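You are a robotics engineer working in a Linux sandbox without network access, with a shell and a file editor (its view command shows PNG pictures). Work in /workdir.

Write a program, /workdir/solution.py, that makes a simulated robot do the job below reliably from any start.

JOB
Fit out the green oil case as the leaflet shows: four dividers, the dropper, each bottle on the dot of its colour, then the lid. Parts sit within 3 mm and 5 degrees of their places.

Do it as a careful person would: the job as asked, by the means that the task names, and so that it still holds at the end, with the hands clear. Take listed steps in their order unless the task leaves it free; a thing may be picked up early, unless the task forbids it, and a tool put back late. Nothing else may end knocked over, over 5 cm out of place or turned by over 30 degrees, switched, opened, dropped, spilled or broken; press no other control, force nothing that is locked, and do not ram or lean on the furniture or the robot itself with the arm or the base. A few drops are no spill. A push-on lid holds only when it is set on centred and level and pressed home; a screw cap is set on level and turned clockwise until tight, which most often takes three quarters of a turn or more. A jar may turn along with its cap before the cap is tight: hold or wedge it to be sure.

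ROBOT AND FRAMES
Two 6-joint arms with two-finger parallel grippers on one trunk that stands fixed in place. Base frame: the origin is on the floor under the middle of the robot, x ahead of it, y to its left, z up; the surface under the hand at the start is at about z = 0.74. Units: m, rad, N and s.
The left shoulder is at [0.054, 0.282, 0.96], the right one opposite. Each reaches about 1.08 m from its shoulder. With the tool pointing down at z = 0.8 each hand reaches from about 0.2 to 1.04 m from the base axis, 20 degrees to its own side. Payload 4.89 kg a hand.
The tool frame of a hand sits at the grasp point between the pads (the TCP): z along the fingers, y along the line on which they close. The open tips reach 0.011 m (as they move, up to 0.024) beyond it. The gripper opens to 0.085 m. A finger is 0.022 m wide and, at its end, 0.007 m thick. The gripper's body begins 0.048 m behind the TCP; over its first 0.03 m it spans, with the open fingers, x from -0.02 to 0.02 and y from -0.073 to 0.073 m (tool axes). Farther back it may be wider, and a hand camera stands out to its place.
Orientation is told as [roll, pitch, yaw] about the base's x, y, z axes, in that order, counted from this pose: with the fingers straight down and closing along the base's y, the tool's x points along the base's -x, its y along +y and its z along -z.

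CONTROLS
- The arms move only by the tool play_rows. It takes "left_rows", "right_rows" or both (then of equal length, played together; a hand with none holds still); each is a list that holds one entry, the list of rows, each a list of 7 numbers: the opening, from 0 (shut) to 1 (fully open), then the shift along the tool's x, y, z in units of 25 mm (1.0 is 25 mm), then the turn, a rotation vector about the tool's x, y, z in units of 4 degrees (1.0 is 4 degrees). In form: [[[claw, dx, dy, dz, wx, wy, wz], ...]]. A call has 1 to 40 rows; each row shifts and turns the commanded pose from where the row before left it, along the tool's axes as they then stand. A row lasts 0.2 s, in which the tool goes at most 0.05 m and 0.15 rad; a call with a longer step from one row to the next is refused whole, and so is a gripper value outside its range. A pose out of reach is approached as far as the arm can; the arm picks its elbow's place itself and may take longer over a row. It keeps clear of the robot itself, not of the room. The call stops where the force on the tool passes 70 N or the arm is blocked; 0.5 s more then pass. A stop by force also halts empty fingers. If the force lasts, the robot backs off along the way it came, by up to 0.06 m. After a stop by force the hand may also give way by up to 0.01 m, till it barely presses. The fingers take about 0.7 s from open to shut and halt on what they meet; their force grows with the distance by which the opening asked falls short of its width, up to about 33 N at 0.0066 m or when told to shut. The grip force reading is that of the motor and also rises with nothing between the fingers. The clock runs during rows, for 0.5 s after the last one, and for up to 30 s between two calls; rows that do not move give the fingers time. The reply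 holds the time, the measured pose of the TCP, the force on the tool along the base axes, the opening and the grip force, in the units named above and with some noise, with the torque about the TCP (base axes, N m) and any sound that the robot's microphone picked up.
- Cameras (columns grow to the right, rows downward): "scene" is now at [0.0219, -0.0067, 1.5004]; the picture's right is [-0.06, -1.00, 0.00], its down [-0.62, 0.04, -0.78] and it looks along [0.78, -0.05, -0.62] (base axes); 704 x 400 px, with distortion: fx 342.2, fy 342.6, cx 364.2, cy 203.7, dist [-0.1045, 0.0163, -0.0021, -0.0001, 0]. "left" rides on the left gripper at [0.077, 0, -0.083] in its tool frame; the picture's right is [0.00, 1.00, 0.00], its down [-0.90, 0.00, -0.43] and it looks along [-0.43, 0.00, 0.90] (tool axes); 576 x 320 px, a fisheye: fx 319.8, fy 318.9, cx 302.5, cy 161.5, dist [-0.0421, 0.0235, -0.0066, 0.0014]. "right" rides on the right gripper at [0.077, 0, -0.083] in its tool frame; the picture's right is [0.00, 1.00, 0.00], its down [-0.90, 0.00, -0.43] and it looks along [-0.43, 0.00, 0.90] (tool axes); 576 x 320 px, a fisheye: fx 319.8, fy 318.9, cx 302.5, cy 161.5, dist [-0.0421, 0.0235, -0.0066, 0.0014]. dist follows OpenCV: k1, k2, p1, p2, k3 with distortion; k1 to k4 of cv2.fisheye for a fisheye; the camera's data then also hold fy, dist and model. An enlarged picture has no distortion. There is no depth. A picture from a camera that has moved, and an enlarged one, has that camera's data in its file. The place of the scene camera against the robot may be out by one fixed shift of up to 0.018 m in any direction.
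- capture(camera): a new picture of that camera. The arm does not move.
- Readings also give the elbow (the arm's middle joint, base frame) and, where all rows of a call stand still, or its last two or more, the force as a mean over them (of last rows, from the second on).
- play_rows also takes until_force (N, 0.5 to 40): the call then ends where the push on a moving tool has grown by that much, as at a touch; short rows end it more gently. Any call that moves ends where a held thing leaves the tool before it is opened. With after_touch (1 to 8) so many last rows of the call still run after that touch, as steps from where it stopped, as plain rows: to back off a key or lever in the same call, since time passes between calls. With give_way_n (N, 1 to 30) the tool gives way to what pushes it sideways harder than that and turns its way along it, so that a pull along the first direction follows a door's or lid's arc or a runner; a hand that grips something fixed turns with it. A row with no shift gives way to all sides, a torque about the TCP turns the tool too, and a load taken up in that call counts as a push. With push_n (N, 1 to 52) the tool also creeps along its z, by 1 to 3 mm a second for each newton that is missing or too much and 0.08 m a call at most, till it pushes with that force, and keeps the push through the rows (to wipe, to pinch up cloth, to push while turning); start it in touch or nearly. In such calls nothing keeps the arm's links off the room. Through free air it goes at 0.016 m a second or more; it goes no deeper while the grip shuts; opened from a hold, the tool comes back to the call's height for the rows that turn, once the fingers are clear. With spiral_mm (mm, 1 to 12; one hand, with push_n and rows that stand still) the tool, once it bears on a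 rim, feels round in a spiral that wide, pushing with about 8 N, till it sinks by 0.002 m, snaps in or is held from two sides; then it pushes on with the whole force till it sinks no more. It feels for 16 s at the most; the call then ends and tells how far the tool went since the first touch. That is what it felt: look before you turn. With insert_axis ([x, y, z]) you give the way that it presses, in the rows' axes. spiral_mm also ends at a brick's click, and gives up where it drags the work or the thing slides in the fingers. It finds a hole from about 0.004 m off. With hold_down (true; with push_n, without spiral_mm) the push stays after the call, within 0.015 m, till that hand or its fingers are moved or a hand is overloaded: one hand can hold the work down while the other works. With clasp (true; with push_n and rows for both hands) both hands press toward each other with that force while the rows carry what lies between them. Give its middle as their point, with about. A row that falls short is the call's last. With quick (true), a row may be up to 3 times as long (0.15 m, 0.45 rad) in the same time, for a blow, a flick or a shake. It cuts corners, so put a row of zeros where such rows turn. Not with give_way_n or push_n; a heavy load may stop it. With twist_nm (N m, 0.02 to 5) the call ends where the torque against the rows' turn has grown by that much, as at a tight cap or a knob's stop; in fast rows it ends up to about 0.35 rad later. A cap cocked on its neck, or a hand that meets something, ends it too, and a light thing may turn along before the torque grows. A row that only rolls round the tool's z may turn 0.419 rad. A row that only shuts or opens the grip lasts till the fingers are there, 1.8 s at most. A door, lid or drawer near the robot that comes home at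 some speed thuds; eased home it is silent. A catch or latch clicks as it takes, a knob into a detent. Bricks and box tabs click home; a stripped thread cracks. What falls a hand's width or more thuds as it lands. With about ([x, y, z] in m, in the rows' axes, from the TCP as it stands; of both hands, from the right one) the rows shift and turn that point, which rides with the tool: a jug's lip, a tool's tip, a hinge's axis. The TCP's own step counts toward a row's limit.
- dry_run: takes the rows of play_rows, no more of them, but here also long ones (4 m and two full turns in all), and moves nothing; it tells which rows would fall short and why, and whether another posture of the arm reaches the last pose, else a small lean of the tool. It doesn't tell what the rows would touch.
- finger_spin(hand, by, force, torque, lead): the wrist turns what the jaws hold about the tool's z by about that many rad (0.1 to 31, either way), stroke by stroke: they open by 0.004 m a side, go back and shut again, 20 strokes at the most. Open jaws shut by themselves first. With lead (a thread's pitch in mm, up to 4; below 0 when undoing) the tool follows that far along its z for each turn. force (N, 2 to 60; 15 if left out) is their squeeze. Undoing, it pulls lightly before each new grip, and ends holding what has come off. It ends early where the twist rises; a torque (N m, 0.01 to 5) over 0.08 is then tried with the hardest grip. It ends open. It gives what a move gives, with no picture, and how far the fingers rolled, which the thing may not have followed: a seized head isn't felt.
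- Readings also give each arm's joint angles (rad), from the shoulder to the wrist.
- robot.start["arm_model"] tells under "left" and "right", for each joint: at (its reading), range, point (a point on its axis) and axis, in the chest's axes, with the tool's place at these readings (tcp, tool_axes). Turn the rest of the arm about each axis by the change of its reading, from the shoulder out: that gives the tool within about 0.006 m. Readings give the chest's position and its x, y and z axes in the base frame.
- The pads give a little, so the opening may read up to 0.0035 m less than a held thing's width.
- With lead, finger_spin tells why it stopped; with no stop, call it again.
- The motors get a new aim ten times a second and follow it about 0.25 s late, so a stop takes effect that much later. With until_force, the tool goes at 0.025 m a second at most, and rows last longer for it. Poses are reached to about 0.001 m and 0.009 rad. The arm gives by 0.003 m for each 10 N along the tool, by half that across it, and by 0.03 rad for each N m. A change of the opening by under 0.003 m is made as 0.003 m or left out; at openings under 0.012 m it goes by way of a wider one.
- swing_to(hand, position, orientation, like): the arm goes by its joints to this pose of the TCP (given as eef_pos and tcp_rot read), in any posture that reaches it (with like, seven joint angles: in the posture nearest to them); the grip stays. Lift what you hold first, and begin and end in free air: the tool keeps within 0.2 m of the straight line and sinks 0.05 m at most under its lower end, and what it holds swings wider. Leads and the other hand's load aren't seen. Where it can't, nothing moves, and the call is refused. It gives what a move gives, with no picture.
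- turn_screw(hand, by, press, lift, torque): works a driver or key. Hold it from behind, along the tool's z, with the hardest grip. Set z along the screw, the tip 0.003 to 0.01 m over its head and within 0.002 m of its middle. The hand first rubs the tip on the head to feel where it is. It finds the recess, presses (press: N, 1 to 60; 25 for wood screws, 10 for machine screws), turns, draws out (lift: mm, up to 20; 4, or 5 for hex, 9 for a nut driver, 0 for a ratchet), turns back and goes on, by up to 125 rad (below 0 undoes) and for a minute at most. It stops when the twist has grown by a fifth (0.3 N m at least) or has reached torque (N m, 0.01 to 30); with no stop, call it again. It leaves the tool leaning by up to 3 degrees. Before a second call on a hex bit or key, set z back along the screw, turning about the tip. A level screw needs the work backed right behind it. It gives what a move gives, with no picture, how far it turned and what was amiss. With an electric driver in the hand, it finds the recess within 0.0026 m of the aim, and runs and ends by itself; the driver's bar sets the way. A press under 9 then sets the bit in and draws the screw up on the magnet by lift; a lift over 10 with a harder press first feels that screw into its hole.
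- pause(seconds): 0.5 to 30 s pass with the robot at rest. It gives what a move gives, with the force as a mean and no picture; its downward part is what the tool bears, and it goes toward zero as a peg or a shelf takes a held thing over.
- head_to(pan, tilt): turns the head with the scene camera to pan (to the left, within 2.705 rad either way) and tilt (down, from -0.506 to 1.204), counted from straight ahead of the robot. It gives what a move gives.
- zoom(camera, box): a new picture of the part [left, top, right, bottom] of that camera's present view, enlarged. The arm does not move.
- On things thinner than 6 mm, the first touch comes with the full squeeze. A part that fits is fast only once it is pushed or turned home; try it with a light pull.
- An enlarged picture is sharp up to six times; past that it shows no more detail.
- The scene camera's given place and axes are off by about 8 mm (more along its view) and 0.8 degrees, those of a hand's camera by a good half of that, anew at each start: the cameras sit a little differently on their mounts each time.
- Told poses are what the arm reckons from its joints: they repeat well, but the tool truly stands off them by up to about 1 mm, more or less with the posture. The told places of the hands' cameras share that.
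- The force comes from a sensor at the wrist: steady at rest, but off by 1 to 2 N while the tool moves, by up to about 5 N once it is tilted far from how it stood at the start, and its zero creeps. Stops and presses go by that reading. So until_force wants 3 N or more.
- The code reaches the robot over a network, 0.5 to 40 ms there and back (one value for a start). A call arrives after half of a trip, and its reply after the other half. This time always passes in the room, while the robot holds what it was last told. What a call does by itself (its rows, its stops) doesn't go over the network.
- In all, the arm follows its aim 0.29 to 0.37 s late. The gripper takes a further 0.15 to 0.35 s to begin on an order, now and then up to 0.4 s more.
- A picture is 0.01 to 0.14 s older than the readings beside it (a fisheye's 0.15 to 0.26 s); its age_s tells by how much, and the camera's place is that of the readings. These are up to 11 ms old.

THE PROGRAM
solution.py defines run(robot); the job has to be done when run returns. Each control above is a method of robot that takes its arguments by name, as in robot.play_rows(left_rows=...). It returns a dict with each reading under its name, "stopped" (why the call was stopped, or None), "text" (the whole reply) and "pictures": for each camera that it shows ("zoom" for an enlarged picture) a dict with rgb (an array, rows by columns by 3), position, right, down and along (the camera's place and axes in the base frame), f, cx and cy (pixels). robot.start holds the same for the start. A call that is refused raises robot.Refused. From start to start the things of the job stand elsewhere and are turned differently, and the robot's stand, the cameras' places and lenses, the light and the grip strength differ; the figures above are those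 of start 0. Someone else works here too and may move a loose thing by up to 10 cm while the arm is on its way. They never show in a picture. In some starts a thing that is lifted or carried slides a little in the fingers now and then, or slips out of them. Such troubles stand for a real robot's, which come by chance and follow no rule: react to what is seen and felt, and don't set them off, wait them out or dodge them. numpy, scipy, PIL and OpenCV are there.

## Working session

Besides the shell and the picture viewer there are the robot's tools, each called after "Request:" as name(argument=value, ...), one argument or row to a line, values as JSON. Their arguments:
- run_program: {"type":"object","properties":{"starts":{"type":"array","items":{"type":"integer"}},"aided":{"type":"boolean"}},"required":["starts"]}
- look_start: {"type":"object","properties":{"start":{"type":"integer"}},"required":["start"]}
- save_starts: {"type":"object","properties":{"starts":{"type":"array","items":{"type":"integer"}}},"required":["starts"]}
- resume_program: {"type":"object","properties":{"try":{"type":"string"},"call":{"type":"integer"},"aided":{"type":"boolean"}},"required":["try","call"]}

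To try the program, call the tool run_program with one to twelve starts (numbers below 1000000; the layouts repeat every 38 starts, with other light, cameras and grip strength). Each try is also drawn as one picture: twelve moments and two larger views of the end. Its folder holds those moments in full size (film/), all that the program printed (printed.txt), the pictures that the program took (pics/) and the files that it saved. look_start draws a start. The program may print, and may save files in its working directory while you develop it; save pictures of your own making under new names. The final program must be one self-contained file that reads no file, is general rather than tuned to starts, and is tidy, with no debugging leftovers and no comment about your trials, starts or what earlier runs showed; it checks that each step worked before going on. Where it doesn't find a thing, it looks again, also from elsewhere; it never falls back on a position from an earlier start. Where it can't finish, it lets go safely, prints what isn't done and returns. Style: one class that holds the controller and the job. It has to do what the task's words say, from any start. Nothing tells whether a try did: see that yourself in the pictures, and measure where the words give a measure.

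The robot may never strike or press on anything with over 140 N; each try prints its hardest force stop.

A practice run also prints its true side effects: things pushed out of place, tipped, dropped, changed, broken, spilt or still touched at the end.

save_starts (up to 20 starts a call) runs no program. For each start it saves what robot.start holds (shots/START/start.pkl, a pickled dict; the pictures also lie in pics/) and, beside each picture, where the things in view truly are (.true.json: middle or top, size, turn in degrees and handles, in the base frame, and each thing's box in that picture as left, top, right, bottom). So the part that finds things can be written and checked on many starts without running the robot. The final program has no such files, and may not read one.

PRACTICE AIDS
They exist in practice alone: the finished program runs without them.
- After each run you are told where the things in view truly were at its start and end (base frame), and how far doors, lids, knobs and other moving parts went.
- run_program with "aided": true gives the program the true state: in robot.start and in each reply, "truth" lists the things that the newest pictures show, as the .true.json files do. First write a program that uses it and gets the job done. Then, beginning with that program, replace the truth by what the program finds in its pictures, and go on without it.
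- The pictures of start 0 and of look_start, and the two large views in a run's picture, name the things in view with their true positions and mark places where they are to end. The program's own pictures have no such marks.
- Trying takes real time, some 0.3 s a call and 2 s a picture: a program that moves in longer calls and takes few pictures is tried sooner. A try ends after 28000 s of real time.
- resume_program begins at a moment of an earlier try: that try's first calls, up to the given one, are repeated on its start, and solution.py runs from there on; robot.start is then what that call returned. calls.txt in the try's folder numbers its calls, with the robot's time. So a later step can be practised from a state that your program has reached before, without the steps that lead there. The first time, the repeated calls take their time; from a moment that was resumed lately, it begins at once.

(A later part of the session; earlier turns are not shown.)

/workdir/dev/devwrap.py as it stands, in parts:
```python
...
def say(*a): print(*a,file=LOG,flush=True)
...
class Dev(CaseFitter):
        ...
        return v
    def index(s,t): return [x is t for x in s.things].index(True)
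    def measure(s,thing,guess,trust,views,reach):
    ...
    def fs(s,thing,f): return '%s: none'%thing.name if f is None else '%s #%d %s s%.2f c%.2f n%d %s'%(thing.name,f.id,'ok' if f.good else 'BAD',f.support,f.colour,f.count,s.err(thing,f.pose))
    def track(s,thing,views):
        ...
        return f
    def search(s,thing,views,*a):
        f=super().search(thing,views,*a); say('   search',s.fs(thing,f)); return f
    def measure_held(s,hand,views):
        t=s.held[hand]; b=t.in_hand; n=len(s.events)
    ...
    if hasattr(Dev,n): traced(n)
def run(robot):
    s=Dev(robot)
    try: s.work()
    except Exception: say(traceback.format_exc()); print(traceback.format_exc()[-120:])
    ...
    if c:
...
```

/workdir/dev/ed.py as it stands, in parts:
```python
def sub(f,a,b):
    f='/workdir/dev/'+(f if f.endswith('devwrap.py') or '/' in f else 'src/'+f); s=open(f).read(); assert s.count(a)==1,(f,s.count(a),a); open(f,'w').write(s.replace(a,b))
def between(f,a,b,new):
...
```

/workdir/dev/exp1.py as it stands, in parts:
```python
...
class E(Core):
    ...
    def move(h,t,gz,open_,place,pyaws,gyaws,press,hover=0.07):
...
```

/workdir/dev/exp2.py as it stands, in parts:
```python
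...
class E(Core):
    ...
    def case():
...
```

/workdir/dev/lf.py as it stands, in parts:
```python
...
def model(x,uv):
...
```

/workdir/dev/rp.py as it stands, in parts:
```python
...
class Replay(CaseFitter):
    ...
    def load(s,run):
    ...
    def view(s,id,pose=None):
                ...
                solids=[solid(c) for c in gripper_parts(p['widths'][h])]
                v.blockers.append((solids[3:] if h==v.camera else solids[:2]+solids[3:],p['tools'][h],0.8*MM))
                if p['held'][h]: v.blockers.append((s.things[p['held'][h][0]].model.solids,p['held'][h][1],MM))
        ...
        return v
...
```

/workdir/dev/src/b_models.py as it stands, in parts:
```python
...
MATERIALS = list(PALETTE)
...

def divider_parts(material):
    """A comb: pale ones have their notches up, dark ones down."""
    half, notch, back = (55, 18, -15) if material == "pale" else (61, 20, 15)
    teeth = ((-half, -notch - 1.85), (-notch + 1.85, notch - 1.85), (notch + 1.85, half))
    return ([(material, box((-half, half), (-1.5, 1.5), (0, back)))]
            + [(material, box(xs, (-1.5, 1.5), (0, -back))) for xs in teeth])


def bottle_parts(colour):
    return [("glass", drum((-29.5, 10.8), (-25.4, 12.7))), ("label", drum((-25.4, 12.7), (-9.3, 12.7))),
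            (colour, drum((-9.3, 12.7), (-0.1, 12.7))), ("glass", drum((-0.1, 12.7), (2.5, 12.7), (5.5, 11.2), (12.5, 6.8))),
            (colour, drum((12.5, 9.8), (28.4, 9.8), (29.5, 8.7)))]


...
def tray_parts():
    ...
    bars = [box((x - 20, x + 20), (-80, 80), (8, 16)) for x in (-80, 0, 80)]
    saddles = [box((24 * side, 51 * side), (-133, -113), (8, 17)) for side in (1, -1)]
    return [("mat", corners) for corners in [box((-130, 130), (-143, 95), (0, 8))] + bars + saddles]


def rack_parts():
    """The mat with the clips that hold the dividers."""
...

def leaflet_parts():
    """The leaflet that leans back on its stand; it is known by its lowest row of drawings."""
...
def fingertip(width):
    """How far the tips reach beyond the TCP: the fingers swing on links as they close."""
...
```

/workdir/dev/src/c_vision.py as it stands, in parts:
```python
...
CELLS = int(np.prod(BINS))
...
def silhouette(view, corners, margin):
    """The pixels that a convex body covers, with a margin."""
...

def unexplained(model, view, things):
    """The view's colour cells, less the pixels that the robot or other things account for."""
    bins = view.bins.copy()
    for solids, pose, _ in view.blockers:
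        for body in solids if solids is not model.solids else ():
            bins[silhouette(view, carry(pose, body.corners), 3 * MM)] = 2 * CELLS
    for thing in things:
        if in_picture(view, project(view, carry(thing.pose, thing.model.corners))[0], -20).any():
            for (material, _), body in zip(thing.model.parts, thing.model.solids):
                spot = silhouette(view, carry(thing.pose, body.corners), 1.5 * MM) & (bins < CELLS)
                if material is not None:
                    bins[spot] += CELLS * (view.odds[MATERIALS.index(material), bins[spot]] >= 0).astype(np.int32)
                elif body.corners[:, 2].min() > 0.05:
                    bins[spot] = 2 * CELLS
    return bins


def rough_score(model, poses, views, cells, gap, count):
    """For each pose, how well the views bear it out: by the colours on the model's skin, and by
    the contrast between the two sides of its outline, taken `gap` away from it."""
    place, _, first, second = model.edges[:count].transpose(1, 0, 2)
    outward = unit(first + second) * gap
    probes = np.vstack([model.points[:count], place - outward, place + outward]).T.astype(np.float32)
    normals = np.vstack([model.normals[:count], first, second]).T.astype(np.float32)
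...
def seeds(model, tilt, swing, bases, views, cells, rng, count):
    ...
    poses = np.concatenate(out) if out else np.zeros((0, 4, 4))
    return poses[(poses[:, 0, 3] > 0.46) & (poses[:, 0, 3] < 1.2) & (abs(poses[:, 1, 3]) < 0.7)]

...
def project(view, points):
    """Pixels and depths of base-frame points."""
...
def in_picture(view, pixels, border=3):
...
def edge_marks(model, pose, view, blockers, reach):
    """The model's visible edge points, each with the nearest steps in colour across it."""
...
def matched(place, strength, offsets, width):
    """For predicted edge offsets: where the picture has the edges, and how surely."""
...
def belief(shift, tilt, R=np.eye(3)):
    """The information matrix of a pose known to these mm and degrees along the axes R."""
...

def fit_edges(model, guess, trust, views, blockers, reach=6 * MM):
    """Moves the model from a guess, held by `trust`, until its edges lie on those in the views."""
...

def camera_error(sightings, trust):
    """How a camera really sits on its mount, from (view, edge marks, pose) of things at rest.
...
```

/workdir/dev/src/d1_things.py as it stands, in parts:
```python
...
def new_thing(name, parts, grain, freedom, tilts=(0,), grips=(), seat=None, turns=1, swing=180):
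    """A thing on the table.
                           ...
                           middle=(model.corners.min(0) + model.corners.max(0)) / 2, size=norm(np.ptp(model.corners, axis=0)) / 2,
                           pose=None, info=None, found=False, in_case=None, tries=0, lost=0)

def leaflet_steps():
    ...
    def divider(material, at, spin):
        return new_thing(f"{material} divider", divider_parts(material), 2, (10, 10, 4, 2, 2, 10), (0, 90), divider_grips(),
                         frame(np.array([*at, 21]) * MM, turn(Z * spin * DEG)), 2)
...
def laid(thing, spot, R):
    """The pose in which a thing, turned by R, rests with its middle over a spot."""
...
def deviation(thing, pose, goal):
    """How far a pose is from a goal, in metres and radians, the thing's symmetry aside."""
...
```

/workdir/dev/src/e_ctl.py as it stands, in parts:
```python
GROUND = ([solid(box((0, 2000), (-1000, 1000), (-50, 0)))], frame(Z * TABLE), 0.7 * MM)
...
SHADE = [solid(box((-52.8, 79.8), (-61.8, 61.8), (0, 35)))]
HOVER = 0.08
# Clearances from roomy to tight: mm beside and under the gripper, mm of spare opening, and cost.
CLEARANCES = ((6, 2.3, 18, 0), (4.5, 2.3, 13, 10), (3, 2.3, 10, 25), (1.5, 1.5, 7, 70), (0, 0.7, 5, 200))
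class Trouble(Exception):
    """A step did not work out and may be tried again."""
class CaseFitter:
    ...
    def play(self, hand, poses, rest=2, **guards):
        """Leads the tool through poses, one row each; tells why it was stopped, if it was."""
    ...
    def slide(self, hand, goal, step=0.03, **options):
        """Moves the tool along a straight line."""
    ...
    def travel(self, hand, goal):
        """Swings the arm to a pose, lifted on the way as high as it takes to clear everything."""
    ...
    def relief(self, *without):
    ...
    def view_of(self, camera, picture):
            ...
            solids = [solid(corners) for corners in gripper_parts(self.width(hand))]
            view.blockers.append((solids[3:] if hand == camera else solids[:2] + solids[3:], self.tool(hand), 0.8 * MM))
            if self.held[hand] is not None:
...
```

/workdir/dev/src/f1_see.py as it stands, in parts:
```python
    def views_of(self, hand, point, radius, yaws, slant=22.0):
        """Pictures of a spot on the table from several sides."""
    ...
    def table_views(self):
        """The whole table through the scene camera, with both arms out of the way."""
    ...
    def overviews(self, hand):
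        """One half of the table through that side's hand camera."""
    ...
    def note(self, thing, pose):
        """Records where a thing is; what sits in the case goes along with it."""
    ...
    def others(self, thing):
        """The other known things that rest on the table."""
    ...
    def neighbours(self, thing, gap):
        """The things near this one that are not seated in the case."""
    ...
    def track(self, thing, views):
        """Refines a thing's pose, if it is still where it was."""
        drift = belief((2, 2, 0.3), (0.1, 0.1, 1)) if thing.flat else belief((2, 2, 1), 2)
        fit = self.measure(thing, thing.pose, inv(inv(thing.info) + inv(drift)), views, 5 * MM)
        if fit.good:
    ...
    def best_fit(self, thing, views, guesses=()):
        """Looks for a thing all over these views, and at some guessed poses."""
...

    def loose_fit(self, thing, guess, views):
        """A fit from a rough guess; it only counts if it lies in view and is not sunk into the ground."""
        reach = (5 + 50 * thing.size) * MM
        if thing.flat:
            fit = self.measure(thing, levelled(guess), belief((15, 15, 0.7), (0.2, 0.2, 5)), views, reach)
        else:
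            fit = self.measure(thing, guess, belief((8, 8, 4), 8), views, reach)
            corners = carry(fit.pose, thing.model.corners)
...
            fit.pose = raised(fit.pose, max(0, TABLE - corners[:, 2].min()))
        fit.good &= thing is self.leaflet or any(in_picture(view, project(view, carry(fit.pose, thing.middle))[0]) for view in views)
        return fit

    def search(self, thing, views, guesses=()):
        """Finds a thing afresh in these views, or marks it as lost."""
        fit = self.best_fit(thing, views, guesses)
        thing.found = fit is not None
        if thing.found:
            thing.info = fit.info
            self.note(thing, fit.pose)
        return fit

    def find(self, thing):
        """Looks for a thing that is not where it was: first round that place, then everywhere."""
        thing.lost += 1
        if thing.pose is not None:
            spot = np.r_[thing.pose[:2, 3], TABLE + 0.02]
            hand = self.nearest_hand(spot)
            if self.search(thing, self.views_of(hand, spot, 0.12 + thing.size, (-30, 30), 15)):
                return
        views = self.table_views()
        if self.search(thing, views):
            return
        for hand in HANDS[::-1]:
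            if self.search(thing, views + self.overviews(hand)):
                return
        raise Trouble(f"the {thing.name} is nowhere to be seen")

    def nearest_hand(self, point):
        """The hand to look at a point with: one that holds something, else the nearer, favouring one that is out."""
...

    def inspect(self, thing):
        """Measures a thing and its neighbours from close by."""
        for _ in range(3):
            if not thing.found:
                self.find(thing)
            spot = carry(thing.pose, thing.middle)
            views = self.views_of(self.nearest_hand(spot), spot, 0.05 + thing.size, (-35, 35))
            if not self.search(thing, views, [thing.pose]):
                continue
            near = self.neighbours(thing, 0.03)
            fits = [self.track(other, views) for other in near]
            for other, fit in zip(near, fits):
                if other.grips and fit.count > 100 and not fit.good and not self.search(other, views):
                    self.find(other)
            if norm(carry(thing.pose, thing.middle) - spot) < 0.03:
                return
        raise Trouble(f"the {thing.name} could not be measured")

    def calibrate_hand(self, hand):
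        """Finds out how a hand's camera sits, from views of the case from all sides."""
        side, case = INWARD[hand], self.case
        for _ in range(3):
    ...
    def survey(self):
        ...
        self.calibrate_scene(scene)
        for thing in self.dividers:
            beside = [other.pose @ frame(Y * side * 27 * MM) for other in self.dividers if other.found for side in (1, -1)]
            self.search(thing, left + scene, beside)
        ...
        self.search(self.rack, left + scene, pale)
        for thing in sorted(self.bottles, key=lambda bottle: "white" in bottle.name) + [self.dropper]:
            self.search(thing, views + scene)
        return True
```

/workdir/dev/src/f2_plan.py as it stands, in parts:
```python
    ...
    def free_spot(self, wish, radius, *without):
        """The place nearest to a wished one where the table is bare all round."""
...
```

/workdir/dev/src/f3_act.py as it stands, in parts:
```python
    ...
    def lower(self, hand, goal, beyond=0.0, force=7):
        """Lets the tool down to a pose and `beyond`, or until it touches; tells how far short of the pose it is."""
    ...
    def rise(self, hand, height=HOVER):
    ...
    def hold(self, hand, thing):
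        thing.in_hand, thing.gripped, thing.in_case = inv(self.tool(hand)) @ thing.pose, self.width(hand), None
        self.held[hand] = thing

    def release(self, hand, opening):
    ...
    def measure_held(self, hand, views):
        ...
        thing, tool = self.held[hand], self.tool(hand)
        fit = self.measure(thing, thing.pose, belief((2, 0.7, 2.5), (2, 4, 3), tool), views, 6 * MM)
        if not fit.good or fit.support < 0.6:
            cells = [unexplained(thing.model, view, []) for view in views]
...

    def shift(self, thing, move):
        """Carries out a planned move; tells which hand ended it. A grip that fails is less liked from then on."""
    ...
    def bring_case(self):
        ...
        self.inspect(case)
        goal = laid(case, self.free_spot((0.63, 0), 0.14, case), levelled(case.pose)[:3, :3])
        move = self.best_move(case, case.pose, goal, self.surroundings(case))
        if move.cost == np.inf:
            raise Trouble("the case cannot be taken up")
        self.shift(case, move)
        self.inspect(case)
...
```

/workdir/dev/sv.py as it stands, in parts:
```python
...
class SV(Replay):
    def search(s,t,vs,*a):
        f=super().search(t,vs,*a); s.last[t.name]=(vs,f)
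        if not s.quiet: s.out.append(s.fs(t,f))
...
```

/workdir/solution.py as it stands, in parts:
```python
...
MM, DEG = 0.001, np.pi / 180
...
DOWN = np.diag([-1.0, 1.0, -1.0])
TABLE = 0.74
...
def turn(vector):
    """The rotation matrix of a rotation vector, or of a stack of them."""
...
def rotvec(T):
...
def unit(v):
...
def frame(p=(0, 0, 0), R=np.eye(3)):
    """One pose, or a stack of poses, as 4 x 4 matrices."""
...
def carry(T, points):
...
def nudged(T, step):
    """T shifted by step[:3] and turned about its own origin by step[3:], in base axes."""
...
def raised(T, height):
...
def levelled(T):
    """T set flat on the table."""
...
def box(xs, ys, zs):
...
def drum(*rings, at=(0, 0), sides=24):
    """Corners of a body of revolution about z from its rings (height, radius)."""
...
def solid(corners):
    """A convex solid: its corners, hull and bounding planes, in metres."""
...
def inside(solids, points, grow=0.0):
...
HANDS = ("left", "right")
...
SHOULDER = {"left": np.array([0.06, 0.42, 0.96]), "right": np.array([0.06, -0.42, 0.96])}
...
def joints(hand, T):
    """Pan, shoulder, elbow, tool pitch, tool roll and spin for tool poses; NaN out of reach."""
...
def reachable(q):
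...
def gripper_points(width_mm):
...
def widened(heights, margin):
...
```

View /workdir/view/a.png

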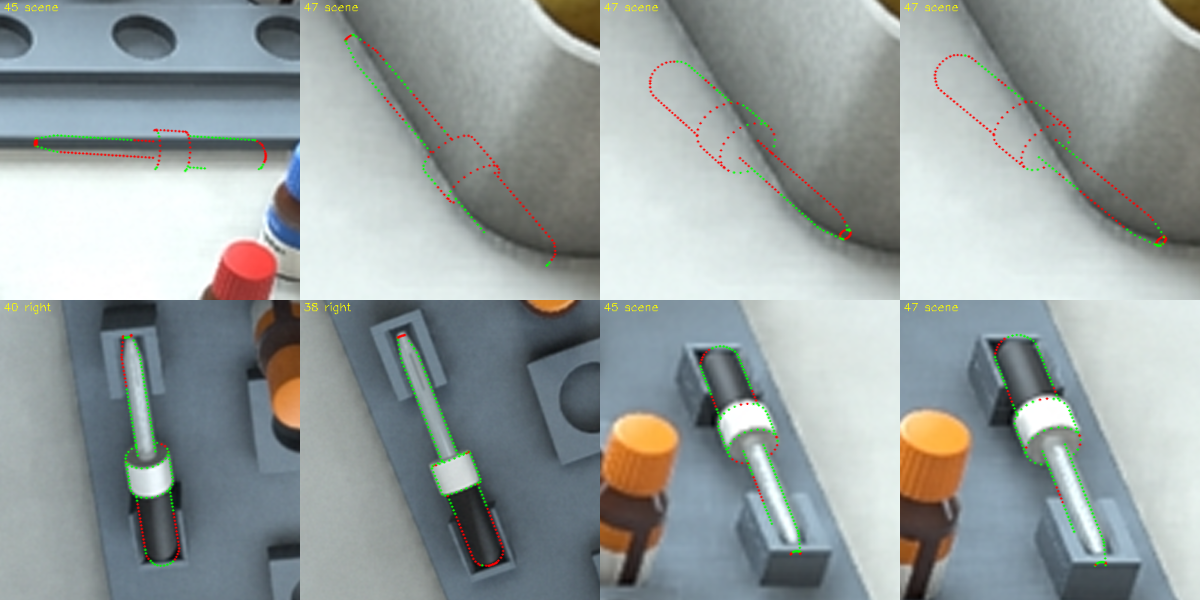

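```bash
cd /workdir/dev; python3 - <<'E'
from ed import *
between('b_models.py','def divider_parts','def bottle_parts','''def divider_parts(material):
    """A comb with chamfered corners: pale ones have their notches up, dark ones down."""
    end, notch, up = (55, 18, 1) if material == "pale" else (61, 20, -1)

    def plate(left, right, height):
        outline = ((left, 0), (right, 0), (left, height - 1.6 * np.sign(height)), (right, height - 1.6 * np.sign(height)),
                   (left + 1.6, height), (right - 1.6, height))
        return material, np.array([(x, y, z) for x, z in outline for y in (-1.5, 1.5)])
    teeth = ((-end, -notch - 2), (-notch + 2, notch - 2), (notch + 2, end))
    return [plate(-end, end, -15 * up)] + [plate(left, right, 15 * up) for left, right in teeth]


''')
sub('b_models.py','(-133, -113), (8, 17))','(-133, -113), (8, 22))')
between('b_models.py','def rack_parts','def leaflet_parts','''# Where the dividers stand in their rack, and where the dropper lies if it is in its saddles on the tray.
SLOTS = [frame((x * MM, 0, 23 * MM), turn(Z * 90 * DEG)) for x in (-120, -93, -66, -39)]
SADDLES = [frame((0, -123 * MM, 22 * MM), turn(Y * side * 90 * DEG)) for side in (1, -1)]


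def rack_parts(filled=False):
    """The mat with the clips that hold the dividers."""
    clips = [box((x - 5.5, x + 5.5), (y - 7, y + 7), (8, 16)) for x in (-120, -93, -66, -39) for y in (-37, 37)]
    parts = [("mat", corners) for corners in [box((-128.5, 128.5), (-120, 120), (0, 8))] + clips]
    for slot, wood in zip(SLOTS * filled, ("pale", "pale", "dark", "dark")):
        parts += [(wood, carry(slot, corners * MM) / MM) for _, corners in divider_parts(wood)]
    return parts


''')
between('c_vision.py','def unexplained','def rough_score','''def unexplained(model, view, things):
    """The view's colour cells, less the pixels that the robot or other things account for."""
    bins, own = view.bins.copy(), view.odds[np.unique(model.materials)].max(0)
    for solids, pose, _ in view.blockers:
        for body in solids if solids is not model.solids else ():
            bins[silhouette(view, carry(pose, body.corners), 3 * MM)] = 2 * CELLS
    for thing in things:
        if in_picture(view, project(view, carry(thing.pose, thing.model.corners))[0], -20).any():
            for (material, _), body in zip(thing.model.parts, thing.model.solids):
                spot = silhouette(view, carry(thing.pose, body.corners), 1.5 * MM) & (bins < CELLS)
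                if material is not None:
                    needed = np.maximum(own[bins[spot]] - 0.3, 0) if material == "mat" else 0
                    bins[spot] += CELLS * (view.odds[MATERIALS.index(material), bins[spot]] >= needed).astype(np.int32)
                elif body.corners[:, 2].min() > 0.05:
                    bins[spot] = 2 * CELLS
    return bins


def in_work_area(poses):
    return (poses[..., 0, 3] > 0.44) & (poses[..., 0, 3] < 1.2) & (abs(poses[..., 1, 3]) < 0.575)


''')
sub('c_vision.py','''    return poses[(poses[:, 0, 3] > 0.46) & (poses[:, 0, 3] < 1.2) & (abs(poses[:, 1, 3]) < 0.7)]''','''    return poses[in_work_area(poses)]''')
between('c_vision.py','def fit_edges','def camera_error','''def view_slack(view, point):
    """The covariance of the step by which one view may misplace a thing at a point."""
    ray = point - view.pose[:3, 3]
    slack = inv(belief(0.2 + 0.6 * norm(ray), 0.25))
    slack[:3, :3] += np.outer(ray, ray) * 0.01 ** 2
    return slack


def fit_edges(model, guess, trust, views, blockers, reach=6 * MM):
    """Moves the model from a guess, held by `trust`, until its edges lie on those in the views."""
    rng = np.random.default_rng(0)
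    pose, offsets = guess, np.zeros((len(views), 6))
    slacks = [view_slack(view, guess[:3, 3]) for view in views]
    for span in (reach, reach / 2, 2 * MM):
        marks = [edge_marks(model, pose, view, blockers, span) for view in views]
        found = [(m, slack, offset) for m, slack, offset in zip(marks, slacks, offsets) if m is not None]
        if not found:
            return SimpleNamespace(pose=guess, support=0.0, count=0, marks=marks, info=trust)
        rows, place, strength = (np.concatenate([getattr(m, key) for m, _, _ in found]) for key in ("rows", "place", "strength"))
        moved = np.r_[pose[:3, 3] - guess[:3, 3], rotvec(pose @ inv(guess))]
        step = np.zeros(6)
        if span > 2 * MM:
            some = rng.permutation(len(rows))[:250]
            for scale in (span / 2, span / 3, span / 5):
                spread = inv(trust + rows.T @ rows / len(rows) * 3 / scale ** 2 + belief(reach / MM, 10))
                steps = np.vstack([step, rng.multivariate_normal(step, spread, 500)]).astype(np.float32)
                miss = rows[some].astype(np.float32) @ steps.T - place[some].T[..., None].astype(np.float32)
                hits = (strength[some].T[..., None] / (1 + (miss * np.float32(3 / scale)) ** 2)).max(0).mean(0)
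                step = steps[np.argmax(60 * hits - 0.5 * np.sum((steps + moved) @ trust * (steps + moved), 1))]
        for width in np.geomspace(span / 5, 0.3 * MM, 10):
            terms = []
            for m, slack, offset in found:
                noise = np.hypot(0.15 * MM, 0.3 * m.size)
                target, weight = matched(m.place, m.strength, m.rows @ (step + offset), np.hypot(width, noise))
                weighted = m.rows.T * weight / noise ** 2 * min(0.5, 40 / len(noise))
                soften = inv(np.eye(6) + weighted @ m.rows @ slack)
                terms.append((soften @ weighted @ m.rows, soften @ weighted @ target))
            info = trust + sum(stiffness for stiffness, _ in terms)
            step = np.linalg.solve(info, sum(pull for _, pull in terms) - trust @ moved)
            for (_, slack, offset), (stiffness, pull) in zip(found, terms):
                offset[:] = slack @ (pull - stiffness @ step)
        pose = nudged(pose, step)
    for m, _, offset in found:
        m.target, m.weight = matched(m.place, m.strength, m.rows @ (step + offset), np.hypot(0.4 * MM, 0.6 * m.size))
    support = np.concatenate([m.weight for m, _, _ in found]).mean()
    return SimpleNamespace(pose=pose, support=support, count=len(rows), marks=marks, info=(info + info.T) / 2)


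''')
# camera housing as a blocker
sub('e_ctl.py','''            view.blockers.append((solids[3:] if hand == camera else solids[:2] + solids[3:], self.tool(hand), 0.8 * MM))''',
'''            view.blockers.append((solids[3:] + (solids[:2] + HOUSING) * (hand != camera), self.tool(hand), 0.8 * MM))''')
sub('e_ctl.py','HOVER = 0.08\n','''HOUSING = [solid(box((37, 97), (-14, 14), (-78, -118)))]
HOVER = 0.08
''')
s=open('rp.py').read().replace("solids[3:] if h==v.camera else solids[:2]+solids[3:]","solids[3:]+(solids[:2]+HOUSING)*(h!=v.camera)"); open('rp.py','w').write(s)
sub('f1_see.py','''        drift = belief((2, 2, 0.3), (0.1, 0.1, 1)) if thing.flat else belief((2, 2, 1), 2)
''','''        drift = belief((2, 2, 0.1), (0.05, 0.05, 1)) if thing.flat else belief((2, 2, 0.5), (1, 1, 2))
''')
between('f1_see.py','        for thing in self.dividers:\n            beside','        for thing in sorted(self.bottles','''        filled = self.best_fit(new_thing("rack", rack_parts(True), 4, (30, 30, 0, 0, 0, 12), swing=45), left + scene)
        for thing, slot in zip([self.rack] + self.dividers, [np.eye(4)] + SLOTS) if filled else ():
            thing.pose, thing.info, thing.found = filled.pose @ slot, belief(1, 0.5), True
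''')
sub('f1_see.py','''        for thing in sorted(self.bottles, key=lambda bottle: "white" in bottle.name) + [self.dropper]:
            self.search(thing, views + scene)
''','''        for thing in sorted(self.bottles, key=lambda bottle: "white" in bottle.name):
            self.search(thing, views + scene)
        self.search(self.dropper, views + scene, [self.tray.pose @ saddle for saddle in SADDLES if self.tray.found])
''')
between('f1_see.py','    def loose_fit(','    def nearest_hand(','''    def loose_fit(self, thing, guess, views):
        """A fit from a rough guess; it only counts where the thing can really be."""
        reach = (5 + 50 * thing.size) * MM
        if thing.flat:
            fit = self.measure(thing, levelled(guess), belief((15, 15, 0.5), (0.2, 0.2, 5)), views, reach)
        else:
            fit = self.measure(thing, guess, belief((8, 8, 4), 8), views, reach)
            corners = carry(fit.pose, thing.model.corners)
            ground = [GROUND[:2]] + [(mat.model.solids[:1], mat.pose) for mat in (self.tray, self.rack) if mat.found]
            fit.good &= not any(inside(solids, carry(inv(pose), corners + 5 * MM * Z)).any() for solids, pose in ground)
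            fit.pose = raised(fit.pose, max(0, TABLE - corners[:, 2].min()))
        taken = [other.pose for other in self.others(thing) if not other.flat] + thing.mirages
        fit.merit *= 0.5 ** sum(norm(pose[:3, 3] - fit.pose[:3, 3]) < 0.012 for pose in taken)
        fit.good &= in_work_area(fit.pose)
        fit.good &= thing is self.leaflet or any(in_picture(view, project(view, carry(fit.pose, thing.middle))[0]) for view in views)
        return fit

    def search(self, thing, views, guesses=(), support=0.0):
        """Finds a thing afresh in these views, or marks it as lost."""
        fit = self.best_fit(thing, views, guesses)
        thing.found = fit is not None and fit.support > support
        if thing.found:
            thing.info = fit.info
            self.note(thing, fit.pose)
        return thing.found

    def find(self, thing):
        """Looks for a thing that is not where it was: first round that place, then everywhere."""
        thing.lost += 1
        if thing.pose is not None and not any(pose is thing.pose for pose in thing.mirages[1:]):
            spot = np.r_[thing.pose[:2, 3], TABLE + 0.02]
            if self.search(thing, self.views_of(self.nearest_hand(spot), spot, 0.12 + thing.size, (-30, 30), 15), support=0.55):
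                return
        views = self.table_views()
        if self.search(thing, views, support=0.6) and not thing.mirages[1:]:
            return
        if not self.search(thing, views + self.overviews("left") + self.overviews("right")):
            raise Trouble(f"the {thing.name} is nowhere to be seen")

''')
between('f1_see.py','    def inspect(','    def calibrate_hand(','''    def inspect(self, thing):
        """Measures a thing and its neighbours from close by."""
        for _ in range(3):
            if not thing.found:
                self.find(thing)
            spot, yaw = carry(thing.pose, thing.middle), self.rng.uniform(-10, 10) * min(thing.tries, 3)
            views = self.views_of(self.nearest_hand(spot), spot, 0.05 + thing.size, (yaw - 35, yaw + 35))
            if not self.search(thing, views, [thing.pose], max(0.6 - 0.02 * len(thing.mirages), 0.48)):
                thing.mirages.append(thing.pose)
                continue
            near = self.neighbours(thing, 0.03)
            fits = [self.track(other, views) for other in near]
            for other, fit in zip(near, fits):
                if other.grips and fit.count > 100 and not fit.good and not self.search(other, views, support=0.6):
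                    self.find(other)
            if norm(carry(thing.pose, thing.middle) - spot) < 0.03:
                thing.mirages.clear()
                return
        raise Trouble(f"the {thing.name} could not be measured")

''')
sub('d1_things.py','tries=0, lost=0)','tries=0, lost=0, mirages=[])')
sub('d1_things.py','''divider_parts(material), 2, (10''','''divider_parts(material), 1.5, (10''')
sub('f3_act.py','''        thing.in_hand, thing.gripped, thing.in_case = inv(self.tool(hand)) @ thing.pose, self.width(hand), None
''','''        thing.in_hand, thing.gripped, thing.in_case = inv(self.tool(hand)) @ thing.pose, self.width(hand), None
        thing.hung = self.tool(hand)[2, :3]
''')
sub('f3_act.py','''        fit = self.measure(thing, thing.pose, belief((2, 0.7, 2.5), (2, 4, 3), tool), views, 6 * MM)
''','''        play = inv(belief((0.9, 0.7, 0.9), (1.5, 3, 3), tool))
        for down in (Z, tool[:3, :3] @ thing.hung):
            play[:3, :3] += np.outer(down, down) * (1.8 * MM) ** 2
        lever = np.eye(6)
        lever[:3, 3:] = np.cross(thing.pose[:3, 3] - carry(tool, 0.012 * Z), np.eye(3))
        fit = self.measure(thing, thing.pose, inv(lever @ play @ lever.T), views, 6 * MM)
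''')
sub('f3_act.py','''    def shift(self''','''    def drag(self, thing):
        """Presses shut fingers on a thing that cannot be gripped where it lies, and slides it toward free room."""
        hand, tool, way = self.plan_drag(thing)
        self.opening[hand] = 0
        self.travel(hand, raised(tool, 0.04))
        self.lower(hand, tool, 6 * MM)
        self.slide(hand, raised(self.aim[hand], -2 * MM))
        self.slide(hand, frame(way) @ self.aim[hand], 0.01, until_force=20)
        self.rise(hand)
        self.note(thing, frame(way) @ thing.pose)
        thing.lost += 1

    def shift(self''')
s=open('src/f2_plan.py').read()+'''
    def plan_drag(self, thing):
        """The hand, the pose in which its shut fingers bear on a thing, and the step to drag it by."""
        heights, body, tips = self.relief(thing), carry(thing.pose, thing.model.points[:400]), gripper_points(0)
        ways = drum((0, 0.04), sides=16)
        sunk = min(headroom([heights], np.eye(4)[None], body)[0, 0], 0) - MM
        free = np.min([headroom([heights], frame(ways * share), body)[0] for share in (0.3, 0.6, 1)], 0) > sunk
        roomy = headroom([widened(heights, 0.02)], frame(ways), body)[0] > sunk
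        front = unit((0.62, 0.8 * thing.pose[1, 3], 0) - thing.pose[:3, 3] * (1, 1, 0))
        merit = 2 * free + roomy + unit(ways) @ (0.5 * front + self.rng.normal(0, 0.15, 3))
        way, near, own = ways[merit.argmax()], widened(heights, 3 * MM), relief([thing])
        for lean, hand, spin in product(range(0, 61, 10), HANDS, (0, 90, 45, -45)):
            ahead = np.arctan2(*(thing.pose[:3, 3] - SHOULDER[hand])[1::-1])
            R = turn(Z * ahead) @ turn(-Y * lean * DEG) @ turn(Z * spin * DEG) @ DOWN
            tool = frame(carry(thing.pose, thing.middle) - R[:, 2] * (fingertip(0) - 5 * MM * np.sin(lean * DEG)), R)
            tool = raised(tool, -headroom([own], tool[None], tips)[0, 0])
            poses = np.array([tool, frame(way) @ tool, raised(tool, 0.04)])
            if reachable(joints(hand, poses)).all() and headroom([near], poses, tips).min() > 0.5 * MM:
                return hand, tool, way
        raise Trouble(f"there is no way to take the {thing.name}")
'''
open('src/f2_plan.py','w').write(s)
sub('f3_act.py','''        if move.cost == np.inf:
            raise Trouble(f"there is no way to take the {part.name}")
''','''        if move.cost == np.inf:
            return self.drag(part)
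''')
sub('f3_act.py','''        goal = laid(case, self.free_spot((0.63, 0), 0.14, case), levelled(case.pose)[:3, :3])
''','''        # Set askew, it does not show its dividers edge-on to the scene camera.
        skew = (np.arctan2(case.pose[1, 0], case.pose[0, 0]) / DEG + 45) % 90 - 45
        askew = turn(Z * np.sign(skew) * max(20 - abs(skew), 0) * DEG) @ levelled(case.pose)[:3, :3]
        goal = laid(case, self.free_spot((0.63, 0), 0.14, case), askew)
''')
# dev wrapper: search logging and resume
s=open('devwrap.py').read()
s=s.replace('''    def search(s,thing,views,*a):
        f=super().search(thing,views,*a); say('   search',s.fs(thing,f)); return f
''','''    def best_fit(s,thing,views,*a):
        f=super().best_fit(thing,views,*a); say('   search',s.fs(thing,f)); return f
''').replace("return [x is t for x in s.things].index(True)","return ([x is t for x in s.things]+[True]).index(True)")
s=s.replace("def run(robot):\n    s=Dev(robot)\n","""RESUME=None
def run(robot):
    if RESUME:
        import base64; world,corr=pickle.loads(base64.b64decode(RESUME))
        robot.start['pictures']={c:robot.capture(camera=c)['pictures'][c] for c in('scene','left','right')}
        robot.start.update({k:v for k,v in robot.pause(seconds=0.5).items() if k!='pictures'})
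    s=Dev(robot)
    if RESUME:
        s.correction={k:np.array(v) for k,v in corr.items()}; s.survey=lambda:True
        for t,p in zip(s.things,world):
            t.found=p is not None; t.pose=p and np.array(p); t.info=belief(1,0.5)
        for p in s.parts:
            if p.found and deviation(p,p.pose,s.case.pose@p.seat)[0]<4*MM: p.in_case=inv(s.case.pose)@p.pose
""")
open('devwrap.py','w').write(s)
s=open('sv.py').read().replace("def search(s,t,vs,*a):\n        f=super().search(t,vs,*a)","def best_fit(s,t,vs,*a):\n        f=super().best_fit(t,vs,*a)"); open('sv.py','w').write(s)
open('resume.py','w').write('''"""resume.py RUN CALL: builds a dev solution that carries on from that call (hands must be empty)"""
import sys,pickle,glob,base64,os
saved,events,corr=pickle.load(open(sorted(glob.glob('/workdir/runs/*'+sys.argv[1]))[-1]+'/log.pkl','rb')); n=int(sys.argv[2])
world=[None]*19
for e in events:
    if max(i for i,_ in e['views'])>n: break
    world=[w if w is not None else o for w,o in zip(e['world'],world)]
    if e['good'] and e['by'] in('track','check','measure_held') and e['thing']<19: world[e['thing']]=e['pose']
blob=base64.b64encode(pickle.dumps(([None if w is None else w.tolist() for w in world],{k:v.tolist() for k,v in corr.items()}),2)).decode()
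os.system('/workdir/dev/build.sh'); s=open('/workdir/solution.py').read().replace('RESUME=None','RESUME=%r'%blob); open('/workdir/solution.py','w').write(s)
''')
E
./build.sh; export OMP_NUM_THREADS=1 OPENBLAS_NUM_THREADS=1; (python3 sv.py -v 015_start0 >/tmp/a.txt & python3 sv.py -v 015_start4 > /tmp/b.txt; wait); cat /tmp/a.txt /tmp/b.txt
```

```text
1793 solution.py
015_start0 36s 
  leaflet: none
  leaflet ok s0.76 c0.96 n481 at(1.033 0.006 0.740)
  case ok s0.82 c0.86 n764 err(1.6 0.7 -0.0) tilt 0.1/0
  left err(-1.3 1.1 -0.0) tilt 0.0/0
  right err(-0.5 -0.1 -0.0) tilt 0.0/0
  leaflet ok s0.85 c0.97 n633 at(1.030 0.007 0.739)
  lid ok s0.83 c0.96 n747 err(-1.4 0.8 -1.4) tilt 0.3/0
  tray ok s0.64 c0.90 n1484 at(0.869 -0.283 0.740)
  case ok s0.81 c0.84 n2305 err(1.6 0.6 -0.0) tilt 0.1/0
  rack ok s0.77 c0.87 n3128 at(0.860 0.255 0.740)
  teal bottle ok s0.74 c0.76 n829 err(-1.1 0.4 0.3) tilt 0.3/0
  blue bottle ok s0.77 c0.86 n924 err(-0.8 0.3 0.1) tilt 0.1/0
  purple bottle ok s0.81 c0.85 n1403 err(-1.1 -0.6 -0.2) tilt 89.7/90
  orange bottle ok s0.75 c0.85 n1307 err(-0.9 0.1 -0.5) tilt 1.1/0
  yellow bottle ok s0.78 c0.85 n1005 err(-0.5 0.6 0.0) tilt 0.1/0
  green bottle ok s0.69 c0.78 n631 err(-1.1 -0.3 -0.3) tilt 1.0/0
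  pink bottle ok s0.66 c0.86 n837 err(-1.3 -0.2 0.9) tilt 89.4/90
  red bottle ok s0.72 c0.88 n634 err(-1.8 0.1 -0.3) tilt 0.8/0
  white bottle ok s0.64 c0.87 n862 err(-0.6 0.6 -0.6) tilt 0.9/0
  dropper ok s0.66 c0.94 n426 err(-1.1 0.7 0.6) tilt 0.1/9
015_start4 59s 
  leaflet ok s0.73 c0.94 n398 at(1.024 -0.027 0.740)
  case ok s0.71 c0.85 n821 err(-10.1 12.8 0.0) !! tilt 0.1/0
  left err(-0.2 -0.1 0.0) tilt 0.1/0
  right err(0.3 -0.2 -0.0) tilt 0.0/0
  leaflet ok s0.84 c0.92 n758 at(1.034 -0.040 0.740)
  lid ok s0.75 c0.94 n688 err(-1.3 -0.1 0.9) tilt 4.2/4
  tray ok s0.68 c0.88 n1515 at(0.865 -0.296 0.740)
  case ok s0.73 c0.82 n7252 err(-11.0 12.8 0.4) !! tilt 0.6/0
  rack ok s0.72 c0.76 n5480 at(0.879 0.270 0.739)
  teal bottle ok s0.77 c0.85 n2469 err(0.2 -0.8 0.3) tilt 49.9/50
  blue bottle ok s0.75 c0.79 n1342 err(0.4 -0.6 -0.4) tilt 0.8/0
  purple bottle ok s0.78 c0.82 n2360 err(0.4 -0.4 -0.1) tilt 0.6/0
  orange bottle ok s0.77 c0.82 n1827 err(0.2 -0.4 0.1) tilt 0.4/0
  yellow bottle ok s0.83 c0.84 n1113 err(-0.1 -0.3 0.2) tilt 0.7/0
  green bottle ok s0.77 c0.84 n1110 err(0.8 -0.8 -0.4) tilt 0.6/0
  pink bottle ok s0.75 c0.78 n2544 err(0.7 -0.5 -0.3) tilt 1.4/0
  red bottle ok s0.75 c0.94 n1121 err(0.8 -1.0 -0.5) tilt 0.3/0
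  white bottle ok s0.60 c0.91 n721 err(6.2 -2.4 -0.2) !! tilt 1.7/0
  dropper ok s0.74 c0.96 n1028 err(1.1 -0.7 -1.4) tilt 3.3/0
```

```bash
cd /workdir; ls; ls dev dev/src; wc -l dev/src/*
```

```text
dev
pics
runs
shots
solution.py
start0
view
dev:
an1.py
build.sh
c014.pkl
cal.pkl
cal0.npy
collect2.py
colours.pkl
core0.py
devwrap.py
dlog.py
ed.py
exp1.py
exp2.py
hyp.py
lf.py
lf2.py
lg.sh
m2.py
meas.py
mont.py
off.py
prof.py
prof2.py
prof3.py
q.py
res.pkl
resume.py
rp.py
src
stats.py
sv.py
svq.py
t1.py
t2.py
t3.py
t4.py
t5.py
truths.py
xlib.py

dev/src:
a_geo.py
b_models.py
c_vision.py
d1_things.py
d2_arm.py
e_ctl.py
f1_see.py
f2_plan.py
f3_act.py
g_run.py
  159 dev/src/a_geo.py
  113 dev/src/b_models.py
  342 dev/src/c_vision.py
  109 dev/src/d1_things.py
  103 dev/src/d2_arm.py
  217 dev/src/e_ctl.py
  222 dev/src/f1_see.py
  121 dev/src/f2_plan.py
  295 dev/src/f3_act.py
    4 dev/src/g_run.py
 1685 total
```

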